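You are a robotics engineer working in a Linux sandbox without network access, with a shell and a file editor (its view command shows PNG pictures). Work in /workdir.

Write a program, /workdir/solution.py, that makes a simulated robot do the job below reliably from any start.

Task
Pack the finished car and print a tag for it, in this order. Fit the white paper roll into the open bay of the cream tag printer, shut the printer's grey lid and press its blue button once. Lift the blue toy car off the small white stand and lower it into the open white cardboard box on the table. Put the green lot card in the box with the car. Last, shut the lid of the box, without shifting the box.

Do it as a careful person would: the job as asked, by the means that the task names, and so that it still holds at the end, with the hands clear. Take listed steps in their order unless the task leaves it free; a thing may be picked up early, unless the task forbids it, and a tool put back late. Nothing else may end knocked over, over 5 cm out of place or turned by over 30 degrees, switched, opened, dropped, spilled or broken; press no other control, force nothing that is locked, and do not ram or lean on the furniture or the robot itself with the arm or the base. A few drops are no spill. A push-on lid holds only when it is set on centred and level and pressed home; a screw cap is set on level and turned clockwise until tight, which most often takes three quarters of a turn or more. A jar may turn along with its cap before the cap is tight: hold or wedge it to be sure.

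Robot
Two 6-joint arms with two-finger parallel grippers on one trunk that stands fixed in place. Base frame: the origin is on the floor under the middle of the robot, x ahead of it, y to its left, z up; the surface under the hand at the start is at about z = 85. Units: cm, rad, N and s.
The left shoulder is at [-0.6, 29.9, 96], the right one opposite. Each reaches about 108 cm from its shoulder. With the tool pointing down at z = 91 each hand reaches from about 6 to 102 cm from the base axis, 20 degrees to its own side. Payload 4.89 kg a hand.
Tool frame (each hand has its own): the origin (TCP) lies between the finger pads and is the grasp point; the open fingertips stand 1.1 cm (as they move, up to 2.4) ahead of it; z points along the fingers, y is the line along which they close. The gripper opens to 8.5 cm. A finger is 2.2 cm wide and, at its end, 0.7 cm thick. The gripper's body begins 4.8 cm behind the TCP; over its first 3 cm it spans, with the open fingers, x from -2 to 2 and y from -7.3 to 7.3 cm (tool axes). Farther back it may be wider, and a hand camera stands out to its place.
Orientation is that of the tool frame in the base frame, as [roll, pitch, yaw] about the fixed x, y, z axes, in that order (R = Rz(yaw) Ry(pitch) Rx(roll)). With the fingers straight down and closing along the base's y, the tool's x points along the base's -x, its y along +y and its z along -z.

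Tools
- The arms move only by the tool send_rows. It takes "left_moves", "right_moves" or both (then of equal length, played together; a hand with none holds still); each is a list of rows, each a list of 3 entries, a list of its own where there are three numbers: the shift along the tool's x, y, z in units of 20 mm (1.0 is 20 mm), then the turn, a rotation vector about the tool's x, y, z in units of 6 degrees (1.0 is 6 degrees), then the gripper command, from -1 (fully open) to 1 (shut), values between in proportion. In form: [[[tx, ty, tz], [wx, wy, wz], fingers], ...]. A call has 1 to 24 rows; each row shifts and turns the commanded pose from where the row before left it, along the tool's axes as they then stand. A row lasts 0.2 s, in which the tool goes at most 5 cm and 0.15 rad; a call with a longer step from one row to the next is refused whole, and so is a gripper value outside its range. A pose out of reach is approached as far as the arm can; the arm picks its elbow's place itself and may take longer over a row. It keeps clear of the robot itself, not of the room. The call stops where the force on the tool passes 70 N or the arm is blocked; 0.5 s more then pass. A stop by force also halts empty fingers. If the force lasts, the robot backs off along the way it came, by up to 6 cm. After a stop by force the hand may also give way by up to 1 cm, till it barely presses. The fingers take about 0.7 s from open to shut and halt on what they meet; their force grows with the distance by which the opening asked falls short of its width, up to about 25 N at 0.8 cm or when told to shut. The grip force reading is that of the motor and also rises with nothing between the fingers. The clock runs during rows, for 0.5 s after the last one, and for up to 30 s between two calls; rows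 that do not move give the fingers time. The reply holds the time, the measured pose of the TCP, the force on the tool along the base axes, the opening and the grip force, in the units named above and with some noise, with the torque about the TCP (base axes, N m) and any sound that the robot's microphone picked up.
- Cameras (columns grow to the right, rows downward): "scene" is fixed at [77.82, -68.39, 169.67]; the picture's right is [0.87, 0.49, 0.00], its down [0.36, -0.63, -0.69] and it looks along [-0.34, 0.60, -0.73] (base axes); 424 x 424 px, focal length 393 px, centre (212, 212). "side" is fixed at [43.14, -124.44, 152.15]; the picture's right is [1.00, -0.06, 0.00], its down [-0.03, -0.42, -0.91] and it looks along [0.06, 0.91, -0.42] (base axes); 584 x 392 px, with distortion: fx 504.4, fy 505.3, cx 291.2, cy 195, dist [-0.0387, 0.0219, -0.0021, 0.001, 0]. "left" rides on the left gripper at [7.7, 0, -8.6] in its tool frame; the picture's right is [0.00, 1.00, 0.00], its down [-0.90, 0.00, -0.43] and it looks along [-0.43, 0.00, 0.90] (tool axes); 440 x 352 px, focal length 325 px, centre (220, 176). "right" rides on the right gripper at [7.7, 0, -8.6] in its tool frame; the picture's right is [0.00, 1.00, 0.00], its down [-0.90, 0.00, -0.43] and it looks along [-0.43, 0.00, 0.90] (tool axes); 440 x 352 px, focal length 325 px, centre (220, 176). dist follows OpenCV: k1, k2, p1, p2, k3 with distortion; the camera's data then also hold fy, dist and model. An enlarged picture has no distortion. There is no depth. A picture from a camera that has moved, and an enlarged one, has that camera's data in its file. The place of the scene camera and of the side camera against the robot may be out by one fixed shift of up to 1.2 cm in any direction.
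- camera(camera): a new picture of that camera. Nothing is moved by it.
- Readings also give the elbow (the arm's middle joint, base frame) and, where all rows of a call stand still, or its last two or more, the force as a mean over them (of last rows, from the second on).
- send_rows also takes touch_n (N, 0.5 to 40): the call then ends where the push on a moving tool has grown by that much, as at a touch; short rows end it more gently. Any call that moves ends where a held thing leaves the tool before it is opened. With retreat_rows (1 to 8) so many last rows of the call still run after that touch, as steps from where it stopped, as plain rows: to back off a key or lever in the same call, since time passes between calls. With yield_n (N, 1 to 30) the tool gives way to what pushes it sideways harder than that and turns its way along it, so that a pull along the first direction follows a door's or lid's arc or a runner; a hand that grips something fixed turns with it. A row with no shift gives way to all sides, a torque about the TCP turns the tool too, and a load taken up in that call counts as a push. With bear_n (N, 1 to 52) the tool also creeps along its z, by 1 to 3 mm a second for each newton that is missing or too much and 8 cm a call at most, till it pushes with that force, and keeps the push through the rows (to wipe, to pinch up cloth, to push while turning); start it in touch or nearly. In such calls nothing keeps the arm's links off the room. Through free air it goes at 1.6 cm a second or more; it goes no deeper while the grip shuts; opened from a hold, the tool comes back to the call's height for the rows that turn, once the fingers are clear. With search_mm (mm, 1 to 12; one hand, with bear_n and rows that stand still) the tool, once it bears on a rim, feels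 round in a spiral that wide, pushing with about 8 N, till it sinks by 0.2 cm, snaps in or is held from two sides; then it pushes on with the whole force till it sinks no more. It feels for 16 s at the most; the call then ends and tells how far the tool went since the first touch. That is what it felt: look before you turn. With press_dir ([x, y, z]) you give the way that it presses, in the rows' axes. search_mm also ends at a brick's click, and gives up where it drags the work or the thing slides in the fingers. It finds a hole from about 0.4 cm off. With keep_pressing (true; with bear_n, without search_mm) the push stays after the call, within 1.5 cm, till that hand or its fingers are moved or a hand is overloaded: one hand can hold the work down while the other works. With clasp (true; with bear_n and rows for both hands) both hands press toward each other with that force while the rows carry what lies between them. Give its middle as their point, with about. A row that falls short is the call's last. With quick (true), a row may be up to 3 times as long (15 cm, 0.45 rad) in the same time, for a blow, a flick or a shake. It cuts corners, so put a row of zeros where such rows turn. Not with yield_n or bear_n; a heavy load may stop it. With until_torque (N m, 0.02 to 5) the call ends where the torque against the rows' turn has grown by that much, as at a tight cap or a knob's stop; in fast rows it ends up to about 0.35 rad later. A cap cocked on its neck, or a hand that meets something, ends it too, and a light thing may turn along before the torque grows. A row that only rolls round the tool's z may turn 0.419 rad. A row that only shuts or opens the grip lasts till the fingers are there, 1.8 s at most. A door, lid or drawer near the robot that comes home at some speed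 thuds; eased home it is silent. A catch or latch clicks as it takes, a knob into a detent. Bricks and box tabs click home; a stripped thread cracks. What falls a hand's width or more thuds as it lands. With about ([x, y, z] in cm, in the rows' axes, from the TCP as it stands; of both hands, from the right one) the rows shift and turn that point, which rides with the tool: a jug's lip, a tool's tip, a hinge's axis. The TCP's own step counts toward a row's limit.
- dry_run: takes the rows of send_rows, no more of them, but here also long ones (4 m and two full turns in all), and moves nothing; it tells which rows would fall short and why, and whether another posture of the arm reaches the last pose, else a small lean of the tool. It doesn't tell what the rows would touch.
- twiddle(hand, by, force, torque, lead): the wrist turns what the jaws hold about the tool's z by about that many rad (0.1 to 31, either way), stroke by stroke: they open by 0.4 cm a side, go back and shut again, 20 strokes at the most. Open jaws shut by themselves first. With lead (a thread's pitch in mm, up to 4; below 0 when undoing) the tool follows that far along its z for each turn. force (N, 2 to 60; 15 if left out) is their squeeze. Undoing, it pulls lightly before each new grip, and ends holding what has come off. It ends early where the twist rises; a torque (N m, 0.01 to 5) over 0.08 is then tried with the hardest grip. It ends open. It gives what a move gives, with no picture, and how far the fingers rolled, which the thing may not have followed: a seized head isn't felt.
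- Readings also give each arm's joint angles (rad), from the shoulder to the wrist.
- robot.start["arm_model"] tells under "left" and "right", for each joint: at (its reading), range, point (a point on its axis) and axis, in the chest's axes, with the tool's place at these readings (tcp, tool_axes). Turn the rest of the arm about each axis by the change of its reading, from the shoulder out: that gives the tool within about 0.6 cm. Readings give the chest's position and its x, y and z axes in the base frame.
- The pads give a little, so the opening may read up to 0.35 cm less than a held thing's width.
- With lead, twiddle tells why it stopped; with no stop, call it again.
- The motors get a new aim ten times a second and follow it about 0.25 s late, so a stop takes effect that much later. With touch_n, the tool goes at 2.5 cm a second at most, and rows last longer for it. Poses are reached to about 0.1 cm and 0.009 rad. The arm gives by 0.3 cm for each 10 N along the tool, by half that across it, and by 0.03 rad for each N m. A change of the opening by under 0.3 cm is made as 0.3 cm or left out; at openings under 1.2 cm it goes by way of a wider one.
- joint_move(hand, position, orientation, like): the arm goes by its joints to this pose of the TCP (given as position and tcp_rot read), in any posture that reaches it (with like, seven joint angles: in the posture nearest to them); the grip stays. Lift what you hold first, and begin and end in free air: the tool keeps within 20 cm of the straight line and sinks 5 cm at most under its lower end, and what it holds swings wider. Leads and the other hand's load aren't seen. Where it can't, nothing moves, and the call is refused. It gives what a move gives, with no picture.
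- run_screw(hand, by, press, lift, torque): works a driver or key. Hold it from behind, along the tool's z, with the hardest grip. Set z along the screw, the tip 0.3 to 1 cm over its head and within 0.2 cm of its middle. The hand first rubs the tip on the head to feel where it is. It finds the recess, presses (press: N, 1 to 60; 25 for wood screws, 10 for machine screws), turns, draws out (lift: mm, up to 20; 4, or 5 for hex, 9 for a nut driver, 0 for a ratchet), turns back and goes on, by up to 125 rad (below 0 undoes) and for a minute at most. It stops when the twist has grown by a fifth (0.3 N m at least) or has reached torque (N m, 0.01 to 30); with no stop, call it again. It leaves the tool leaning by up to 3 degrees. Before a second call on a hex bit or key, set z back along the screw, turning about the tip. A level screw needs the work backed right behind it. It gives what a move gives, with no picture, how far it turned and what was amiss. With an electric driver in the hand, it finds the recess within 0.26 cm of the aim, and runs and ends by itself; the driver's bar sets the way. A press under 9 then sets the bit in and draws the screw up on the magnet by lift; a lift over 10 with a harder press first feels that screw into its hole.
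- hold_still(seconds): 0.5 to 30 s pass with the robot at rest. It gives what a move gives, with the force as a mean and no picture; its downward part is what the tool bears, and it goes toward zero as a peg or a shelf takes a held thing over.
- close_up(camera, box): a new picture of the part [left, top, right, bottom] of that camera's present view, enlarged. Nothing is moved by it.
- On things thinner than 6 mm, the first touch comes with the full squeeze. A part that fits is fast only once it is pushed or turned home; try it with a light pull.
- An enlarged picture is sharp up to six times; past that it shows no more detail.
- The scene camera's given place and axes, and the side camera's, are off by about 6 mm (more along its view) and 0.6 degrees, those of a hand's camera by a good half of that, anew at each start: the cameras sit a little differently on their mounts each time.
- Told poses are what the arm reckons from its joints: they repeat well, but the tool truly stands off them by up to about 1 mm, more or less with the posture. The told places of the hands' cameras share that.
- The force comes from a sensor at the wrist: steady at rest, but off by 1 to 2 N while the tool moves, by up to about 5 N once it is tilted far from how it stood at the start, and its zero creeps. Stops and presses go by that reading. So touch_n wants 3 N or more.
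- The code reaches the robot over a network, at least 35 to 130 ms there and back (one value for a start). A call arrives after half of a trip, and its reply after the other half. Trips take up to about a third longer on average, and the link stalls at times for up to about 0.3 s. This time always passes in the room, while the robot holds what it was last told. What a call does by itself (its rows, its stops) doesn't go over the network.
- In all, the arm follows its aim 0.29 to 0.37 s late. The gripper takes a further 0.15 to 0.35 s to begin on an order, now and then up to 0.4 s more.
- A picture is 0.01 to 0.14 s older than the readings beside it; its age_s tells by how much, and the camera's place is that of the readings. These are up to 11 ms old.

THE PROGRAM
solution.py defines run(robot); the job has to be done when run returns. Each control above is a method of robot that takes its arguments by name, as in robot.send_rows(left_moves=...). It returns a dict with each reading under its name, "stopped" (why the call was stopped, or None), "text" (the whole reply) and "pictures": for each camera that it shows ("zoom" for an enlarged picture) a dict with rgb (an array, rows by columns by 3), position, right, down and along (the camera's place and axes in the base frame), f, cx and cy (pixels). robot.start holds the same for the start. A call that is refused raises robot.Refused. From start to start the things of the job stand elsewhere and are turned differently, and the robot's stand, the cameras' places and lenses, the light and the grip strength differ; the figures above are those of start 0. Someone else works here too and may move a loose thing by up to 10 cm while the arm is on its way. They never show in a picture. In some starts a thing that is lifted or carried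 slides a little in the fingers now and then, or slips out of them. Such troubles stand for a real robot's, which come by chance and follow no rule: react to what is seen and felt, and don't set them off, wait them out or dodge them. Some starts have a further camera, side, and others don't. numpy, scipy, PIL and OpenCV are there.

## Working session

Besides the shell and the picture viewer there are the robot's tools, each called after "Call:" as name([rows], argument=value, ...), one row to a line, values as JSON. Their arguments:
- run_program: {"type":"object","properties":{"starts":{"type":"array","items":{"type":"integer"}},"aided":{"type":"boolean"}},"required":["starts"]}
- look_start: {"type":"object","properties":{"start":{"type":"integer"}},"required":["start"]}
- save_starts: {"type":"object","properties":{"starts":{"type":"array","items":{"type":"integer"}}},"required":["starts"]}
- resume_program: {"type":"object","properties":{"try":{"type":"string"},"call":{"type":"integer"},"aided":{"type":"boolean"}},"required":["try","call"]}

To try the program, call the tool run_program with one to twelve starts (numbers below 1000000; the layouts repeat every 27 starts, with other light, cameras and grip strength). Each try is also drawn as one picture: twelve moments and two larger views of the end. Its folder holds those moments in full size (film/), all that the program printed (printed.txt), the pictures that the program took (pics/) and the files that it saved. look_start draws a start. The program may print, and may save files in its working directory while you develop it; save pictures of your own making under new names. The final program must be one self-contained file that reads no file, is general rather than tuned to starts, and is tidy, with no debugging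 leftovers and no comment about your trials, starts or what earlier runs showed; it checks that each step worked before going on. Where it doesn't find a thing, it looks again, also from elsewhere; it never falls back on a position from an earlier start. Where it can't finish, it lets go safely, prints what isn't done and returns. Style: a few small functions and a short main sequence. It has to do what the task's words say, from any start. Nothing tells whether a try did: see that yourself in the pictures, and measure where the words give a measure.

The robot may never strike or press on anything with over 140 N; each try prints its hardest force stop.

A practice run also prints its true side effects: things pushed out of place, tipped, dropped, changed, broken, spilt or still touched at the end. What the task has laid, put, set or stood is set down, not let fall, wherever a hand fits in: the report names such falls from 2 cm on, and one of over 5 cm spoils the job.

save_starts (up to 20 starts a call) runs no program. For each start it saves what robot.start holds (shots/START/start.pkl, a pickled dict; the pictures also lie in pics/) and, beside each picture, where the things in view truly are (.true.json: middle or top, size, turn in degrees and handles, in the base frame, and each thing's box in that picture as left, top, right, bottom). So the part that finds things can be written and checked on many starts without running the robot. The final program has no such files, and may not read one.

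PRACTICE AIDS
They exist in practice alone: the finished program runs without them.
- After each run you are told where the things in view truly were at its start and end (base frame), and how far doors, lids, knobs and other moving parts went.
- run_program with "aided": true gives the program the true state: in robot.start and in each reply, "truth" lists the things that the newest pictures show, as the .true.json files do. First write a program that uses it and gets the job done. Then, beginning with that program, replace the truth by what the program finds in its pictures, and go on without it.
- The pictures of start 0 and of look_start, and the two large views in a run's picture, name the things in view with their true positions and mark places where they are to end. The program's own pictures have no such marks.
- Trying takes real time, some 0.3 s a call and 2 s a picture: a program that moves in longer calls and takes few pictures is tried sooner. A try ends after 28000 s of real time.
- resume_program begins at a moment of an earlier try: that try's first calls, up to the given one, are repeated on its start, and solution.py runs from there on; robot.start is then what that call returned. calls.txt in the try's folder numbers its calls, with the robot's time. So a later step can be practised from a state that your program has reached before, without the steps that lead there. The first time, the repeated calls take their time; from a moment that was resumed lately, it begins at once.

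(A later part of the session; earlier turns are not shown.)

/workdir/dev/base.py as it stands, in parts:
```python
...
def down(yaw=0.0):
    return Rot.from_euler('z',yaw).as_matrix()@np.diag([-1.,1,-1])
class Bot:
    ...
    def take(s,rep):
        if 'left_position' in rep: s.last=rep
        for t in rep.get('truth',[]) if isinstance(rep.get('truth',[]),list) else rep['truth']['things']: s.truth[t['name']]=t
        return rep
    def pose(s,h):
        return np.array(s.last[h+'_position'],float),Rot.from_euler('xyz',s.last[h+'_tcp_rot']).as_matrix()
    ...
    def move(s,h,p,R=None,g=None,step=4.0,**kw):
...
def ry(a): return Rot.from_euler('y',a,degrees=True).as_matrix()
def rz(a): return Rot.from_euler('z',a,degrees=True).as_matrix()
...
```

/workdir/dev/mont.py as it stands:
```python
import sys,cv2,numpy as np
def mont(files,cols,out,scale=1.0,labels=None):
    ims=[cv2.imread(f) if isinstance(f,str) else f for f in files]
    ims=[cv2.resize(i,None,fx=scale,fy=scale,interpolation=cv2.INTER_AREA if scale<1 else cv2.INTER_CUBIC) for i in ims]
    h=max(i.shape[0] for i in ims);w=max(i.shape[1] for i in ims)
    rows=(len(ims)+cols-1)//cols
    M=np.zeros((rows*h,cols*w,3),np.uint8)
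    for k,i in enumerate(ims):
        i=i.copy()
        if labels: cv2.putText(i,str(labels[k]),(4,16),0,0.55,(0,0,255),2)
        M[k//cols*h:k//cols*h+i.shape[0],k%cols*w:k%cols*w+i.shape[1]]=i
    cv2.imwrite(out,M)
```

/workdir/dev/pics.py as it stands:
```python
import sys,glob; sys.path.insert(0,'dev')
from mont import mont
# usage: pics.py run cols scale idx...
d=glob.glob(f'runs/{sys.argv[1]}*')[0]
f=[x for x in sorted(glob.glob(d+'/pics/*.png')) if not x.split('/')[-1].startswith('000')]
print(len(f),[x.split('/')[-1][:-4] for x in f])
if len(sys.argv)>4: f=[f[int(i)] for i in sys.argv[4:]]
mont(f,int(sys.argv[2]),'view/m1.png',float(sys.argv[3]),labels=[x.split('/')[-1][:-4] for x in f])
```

Call:
resume_program(try="runs/008_start0", call=66, aided=true)

```text
start 0: the program ran to its end; ended at 143 s after 58 calls; force stops 0; side effects: none; picture: runs/009_start0/film.png
truly, at the start (base frame, cm): tag roll middle [44.0, -15.0, 88.0], turned -42.0 degrees; printer roll bay top [84.4, -25.5, 86.4], turned -90.0 degrees; printer lid middle [89.1, -25.5, 98.4], turned to 80.0 degrees (shut 0.0, open 105.0); print button middle [77.5, -28.9, 93.5], slid to -0.0 (shut 0.0, open 0.3); toy car middle [58.7, 34.2, 91.5], turned -35.0 degrees; toy box middle [36.6, 1.7, 89.3], turned -81.0 degrees; lot card middle [39.0, -37.0, 91.7], turned -90.0 degrees; box lid middle [43.1, 2.7, 99.8], turned to 100.0 degrees (shut 0.0, open 150.0); direction switch middle [61.6, -11.5, 103.9], slid to -0.5 (shut -0.5, open 0.5); cordless screwdriver middle [63.5, -11.5, 97.5], turned -90.0 degrees; tape measure middle [39.0, -37.0, 88.3], turned -90.0 degrees; spare wheel middle [55.7, -25.3, 86.0], turned -47.0 degrees; parts tray middle [57.5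, -24.5, 86.8], turned -88.0 degrees; spare wheel middle [55.8, -21.5, 86.0], turned -82.0 degrees; spare wheel middle [59.1, -27.2, 86.0], turned -71.0 degrees; spare wheel middle [59.3, -23.1, 86.0], turned -58.0 degrees
truly, at the end (base frame, cm): tag roll middle [44.0, -15.0, 88.0], turned -42.0 degrees; printer roll bay top [84.4, -25.5, 86.4], turned -90.0 degrees; printer lid middle [89.1, -25.5, 98.4], turned to 80.0 degrees (shut 0.0, open 105.0); print button middle [77.5, -28.9, 93.5], slid to -0.0 (shut 0.0, open 0.3); toy car middle [36.0, 1.9, 88.9], turned 9.0 degrees; toy box middle [36.6, 1.7, 89.3], turned -81.0 degrees; lot card middle [40.3, 2.1, 88.9], turned -81.0 degrees; box lid middle [36.1, 1.6, 93.6], turned to -0.0 degrees (shut 0.0, open 150.0); car roof middle [35.8, 3.6, 91.5], turned 9.0 degrees; direction switch middle [61.6, -11.5, 103.9], slid to -0.5 (shut -0.5, open 0.5); tape measure middle [39.0, -37.0, 88.3], turned -90.0 degrees; cordless screwdriver middle [63.5, -11.5, 97.5], turned -90.0 degrees; spare wheel middle [55.7, -25.3, 86.0], turned -47.0 degrees; spare screw middle [52.0, -7.6, 85.8], turned 10.0 degrees; parts tray middle [57.5, -24.5, 86.8], turned -88.0 degrees; spare wheel middle [55.8, -21.5, 86.0], turned -82.0 degrees
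truly, parts that move: printer lid turns from 0 (shut) to 105 (open) degrees: 80 at the start, 80 to 80 on the way, 80 at the end; print button slides from 0 (shut) to 3 (open) mm: -0 at the start, -0 to -0 on the way, -0 at the end; box lid turns from 0 (shut) to 150 (open) degrees: 100 at the start, -0 to 150 on the way, -0 at the end; direction switch slides from -5 (shut) to 5 (open) mm: -5 at the start, -5 to -5 on the way, -5 at the end; bench scale tare button slides from 0 (shut) to 2 (open) mm: -0 at the start, -0 to -0 on the way, -0 at the end; top drawer slides from 0 (shut) to 380 (open) mm: 0 at the start, 0 to 0 on the way, 0 at the end; rear left wheel turns from 0 (shut) to 360 (open) degrees: -0.5 at the start, -0.5 to -0.5 on the way, -0.5 at the end; stop button slides from 0 (shut) to 3 (open) mm: -0 at the start, -0 to -0 on the way, -0 at the end
   start 150.0 [36.7, 1.7, 89.3] -81.0
150 [52.84, 4.27, 99.86] F [1.0, 0.2, 0.2] w 0.0 14.5 None []
   on 149.7 [36.6, 1.7, 89.3] -81.0
140 [51.79, 4.07, 101.44] F [0.4, 0.1, 0.1] w 0.0 15.3 None []
   on 140.0 [36.6, 1.7, 89.3] -81.0
130 [50.4, 3.86, 102.9] F [0.2, 0.2, -0.3] w 0.0 15.1 None []
   on 129.8 [36.6, 1.7, 89.3] -81.0
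   off 140.8 [36.6, 1.7, 89.3] -81.0
122 [49.1, 3.69, 103.71] F [0.2, 0.3, -0.1] w 0.0 15.4 None []
   on 121.6 [36.6, 1.7, 89.3] -81.0
   off 131.4 [36.6, 1.7, 89.3] -81.0
116 [48.19, 3.6, 104.4] F [-0.1, 0.5, 0.1] w 0.0 14.9 None []
   on 116.2 [36.6, 1.7, 89.3] -81.0
   off 125.0 [36.6, 1.7, 89.3] -81.0
110 [47.07, 3.35, 104.72] F [0.2, 0.3, 0.1] w 0.0 15.6 None []
   on 109.7 [36.6, 1.7, 89.3] -81.0
   off 109.7 [36.6, 1.7, 89.3] -81.0
100 [45.27, 3.06, 105.3] F [0.4, 0.2, -0.3] w 0.0 15.3 None []
   on 100.1 [36.6, 1.7, 89.3] -81.0
90 [43.43, 2.76, 105.36] F [0.3, 0.1, 0.0] w 0.0 15.4 None []
   on 90.5 [36.6, 1.7, 89.3] -81.0
70 [40.27, 2.25, 104.88] F [0.1, 0.1, 0.0] w 0.0 15.4 None []
   on 70.6 [36.6, 1.7, 89.3] -81.0
50 [37.48, 1.88, 103.29] F [0.1, 0.1, 0.1] w 0.0 15.0 None []
   on 5.1 [36.6, 1.7, 89.3] -81.0
35 [35.92, 1.5, 101.53] F [-0.4, 0.7, 0.3] w 0.0 15.3 None []
   on 5.1 [36.6, 1.7, 89.3] -81.0
25 [34.99, 1.47, 100.16] F [0.2, 0.0, 0.2] w 0.0 15.4 None []
   on 5.1 [36.6, 1.7, 89.3] -81.0
17 [34.56, 1.39, 98.91] F [-0.2, 0.2, 0.5] w 0.0 15.0 None []
   on 5.1 [36.6, 1.7, 89.3] -81.0
12 [34.39, 1.29, 98.13] F [-0.2, -0.4, 0.3] w 0.0 15.6 None []
   on 5.1 [36.6, 1.7, 89.3] -81.0
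8 [34.24, 1.33, 97.45] F [-0.4, 0.1, 0.5] w 0.0 15.6 None []
   on 5.1 [36.6, 1.7, 89.3] -81.0
4 [34.12, 1.26, 96.86] F [-0.2, 0.2, 1.5] w 0.0 15.2 None []
   on 4.0 [36.6, 1.7, 89.3] -81.0
0 [34.19, 1.3, 96.23] F [-0.8, -0.2, 1.1] w 0.0 15.2 None ['heard: thud']
   on -0.0 [36.6, 1.7, 89.3] -81.0
   up -0.0 [36.6, 1.7, 89.3] -81.0
   wait -0.0 [36.6, 1.7, 89.3] -81.0
```

```bash
cd /workdir; cut -c1-110 runs/009*/printed.txt | head -24; python3 dev/pics.py 009 4 0.8 0 -9 -6 -4 -3 -2 -1
```

```text
   start 150.0 [36.7, 1.7, 89.3] -81.0
150 [52.84, 4.27, 99.86] F [1.0, 0.2, 0.2] w 0.0 14.5 None []
   on 149.7 [36.6, 1.7, 89.3] -81.0
140 [51.79, 4.07, 101.44] F [0.4, 0.1, 0.1] w 0.0 15.3 None []
   on 140.0 [36.6, 1.7, 89.3] -81.0
130 [50.4, 3.86, 102.9] F [0.2, 0.2, -0.3] w 0.0 15.1 None []
   on 129.8 [36.6, 1.7, 89.3] -81.0
   off 140.8 [36.6, 1.7, 89.3] -81.0
122 [49.1, 3.69, 103.71] F [0.2, 0.3, -0.1] w 0.0 15.4 None []
   on 121.6 [36.6, 1.7, 89.3] -81.0
   off 131.4 [36.6, 1.7, 89.3] -81.0
116 [48.19, 3.6, 104.4] F [-0.1, 0.5, 0.1] w 0.0 14.9 None []
   on 116.2 [36.6, 1.7, 89.3] -81.0
   off 125.0 [36.6, 1.7, 89.3] -81.0
110 [47.07, 3.35, 104.72] F [0.2, 0.3, 0.1] w 0.0 15.6 None []
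   on 109.7 [36.6, 1.7, 89.3] -81.0
   off 109.7 [36.6, 1.7, 89.3] -81.0
100 [45.27, 3.06, 105.3] F [0.4, 0.2, -0.3] w 0.0 15.3 None []
   on 100.1 [36.6, 1.7, 89.3] -81.0
90 [43.43, 2.76, 105.36] F [0.3, 0.1, 0.0] w 0.0 15.4 None []
   on 90.5 [36.6, 1.7, 89.3] -81.0
70 [40.27, 2.25, 104.88] F [0.1, 0.1, 0.0] w 0.0 15.4 None []
   on 70.6 [36.6, 1.7, 89.3] -81.0
50 [37.48, 1.88, 103.29] F [0.1, 0.1, 0.1] w 0.0 15.0 None []
28 ['085_left', '090_left', '092_left', '094_left', '098_left', '100_left', '104_left', '106_left', '109_left', '112_left', '115_left', '117_left', '120_left', '122_left', '124_left', '126_left', '129_left', '131_left', '132_zoom', '134_left', '136_left', '137_zoom', '139_left', '141_left', '142_zoom', '145_left', '147_left', '148_zoom']
```

View /workdir/view/m1.png

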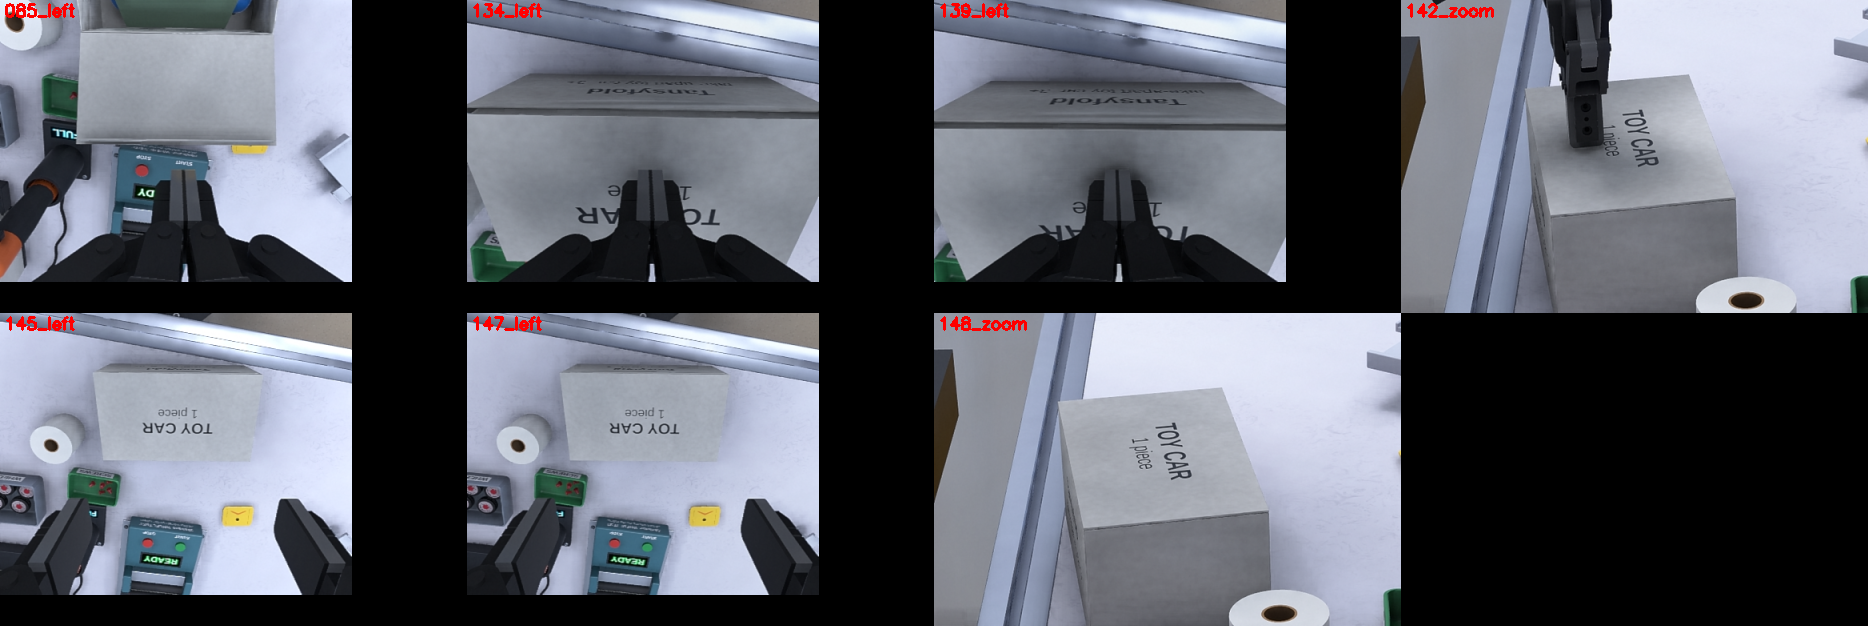

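```bash
cd /workdir; cat > dev/t1.py <<'E'
import sys; sys.path.insert(0,'dev')
from viz import *
ims=[cv2.imread(f'shots/{s}/pics/000_{h}.png') for s in range(40) for h in('left','right')]
med=np.median(np.stack(ims),0).astype(np.uint8)
a=cv2.imread('runs/003_start0/pics/012_left.png')
def crop(i):
    i=(255*(i/255.)**0.55).astype(np.uint8)[220:352,0:140]
    i=cv2.resize(i,None,fx=5,fy=5,interpolation=cv2.INTER_CUBIC)
    for x in range(0,140,10):
        for y in range(0,132,10): cv2.circle(i,(x*5,y*5),1,(0,0,255),-1)
    return i
mont([crop(a),crop(med)],2,'view/m1.png')
E
python3 dev/t1.py
```

```text
(no output)
```

View /workdir/view/m1.png

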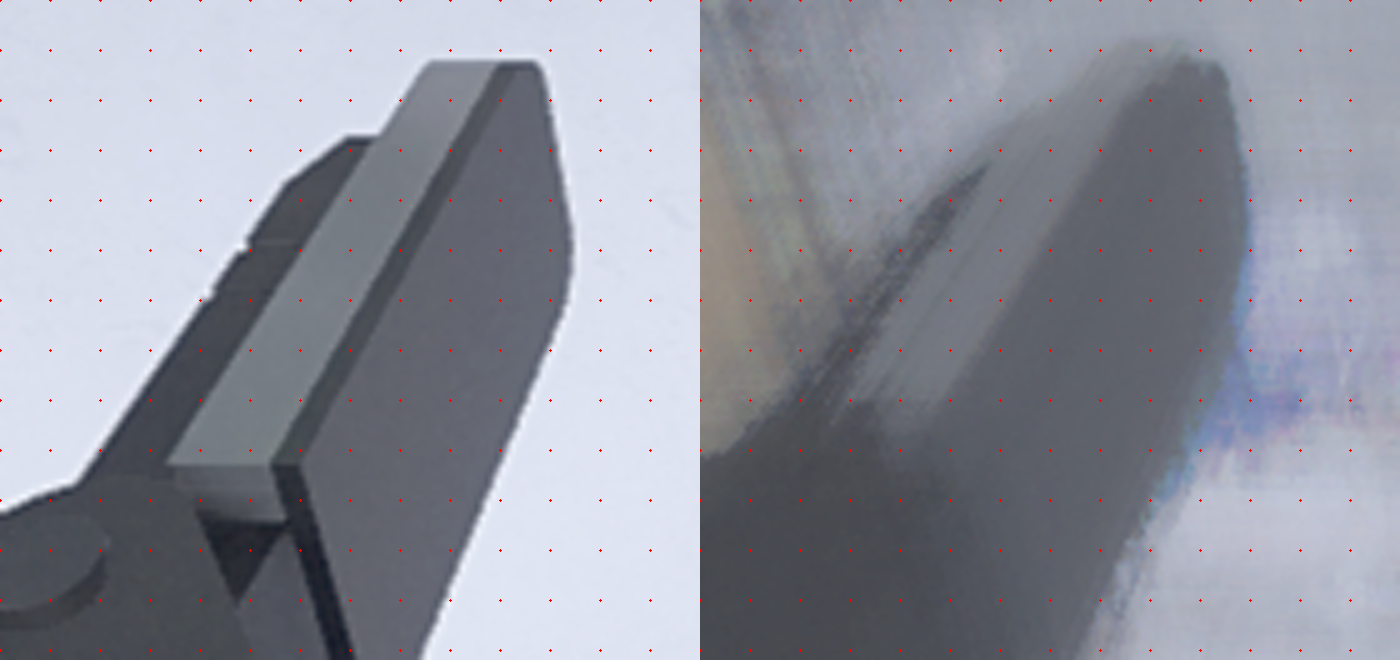

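```bash
cd /workdir; mkdir -p data; cat > solution.py <<'E'
import sys; sys.path.insert(0,'/workdir/dev')
from base import *
Z=np.array([0,0,1.])
def aim(point,dist,heading=0,pitch=0):
    R=rz(heading)@ry(25.5-pitch)@down(0)
    return np.array(point)-dist*(R@[-.4305,0,.9026])-R@[7.7,0,-8.6],R
def run(robot):
    b=Bot(robot); log=[]
    def pic(h,tag):
        c=b.pic(h); log.append(dict(tag=tag,hand=h,pic=c,pose=b.pose(h),width=b.last[h+'_gripper_width']))
    def go(h,p,R):
        b.move(h,p,R,step=4.8)
        b.take(robot.send_rows(**{h+'_moves':[[[0,0,0],[0,0,0],-1]]}))
    for h in('left','right'): log.append(dict(tag='start',hand=h,pic=robot.start['pictures'][h],pose=b.pose(h),width=8.5))
    for h,s in(('left',1),('right',-1)):
        go(h,*aim([72,28*s,85],56,0,12)); pic(h,'survey')
        go(h,*aim([48,20*s,85],56,0,5)); pic(h,'survey')
    T=b.truth
    go('left',[40,42,125],down(0))
    bay=np.array(T['print button']['centre'])+[6.9,3.4,0]
    go('right',[bay[0]-4,bay[1],110],down(0)); pic('right','printer')
    c=np.array(T['lot card']['centre'])
    go('right',*aim(c+[2,0,0],33,0,5)); pic('right','card')
    go('right',*aim(c,33,60,30)); pic('right','card')
    x=np.array(T['toy box']['centre'])
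    go('right',*aim(x+[0,4,3],48,90,38)); pic('right','watch')
    go('right',[40,-50,125],down(0))
    go('left',*aim(x+[3,0,0],44,0,5)); pic('left','box')
    r=np.array(T['tag roll']['centre'])
    go('left',[r[0],r[1],112],down(0)); pic('left','roll')
    c=np.array(T['toy car']['centre'])
    go('left',[c[0],c[1],112],down(np.radians(55))); pic('left','car')
    pickle.dump(dict(log=log,truth=T),open('rec.pkl','wb'))
E
```

```text
(no output)
```

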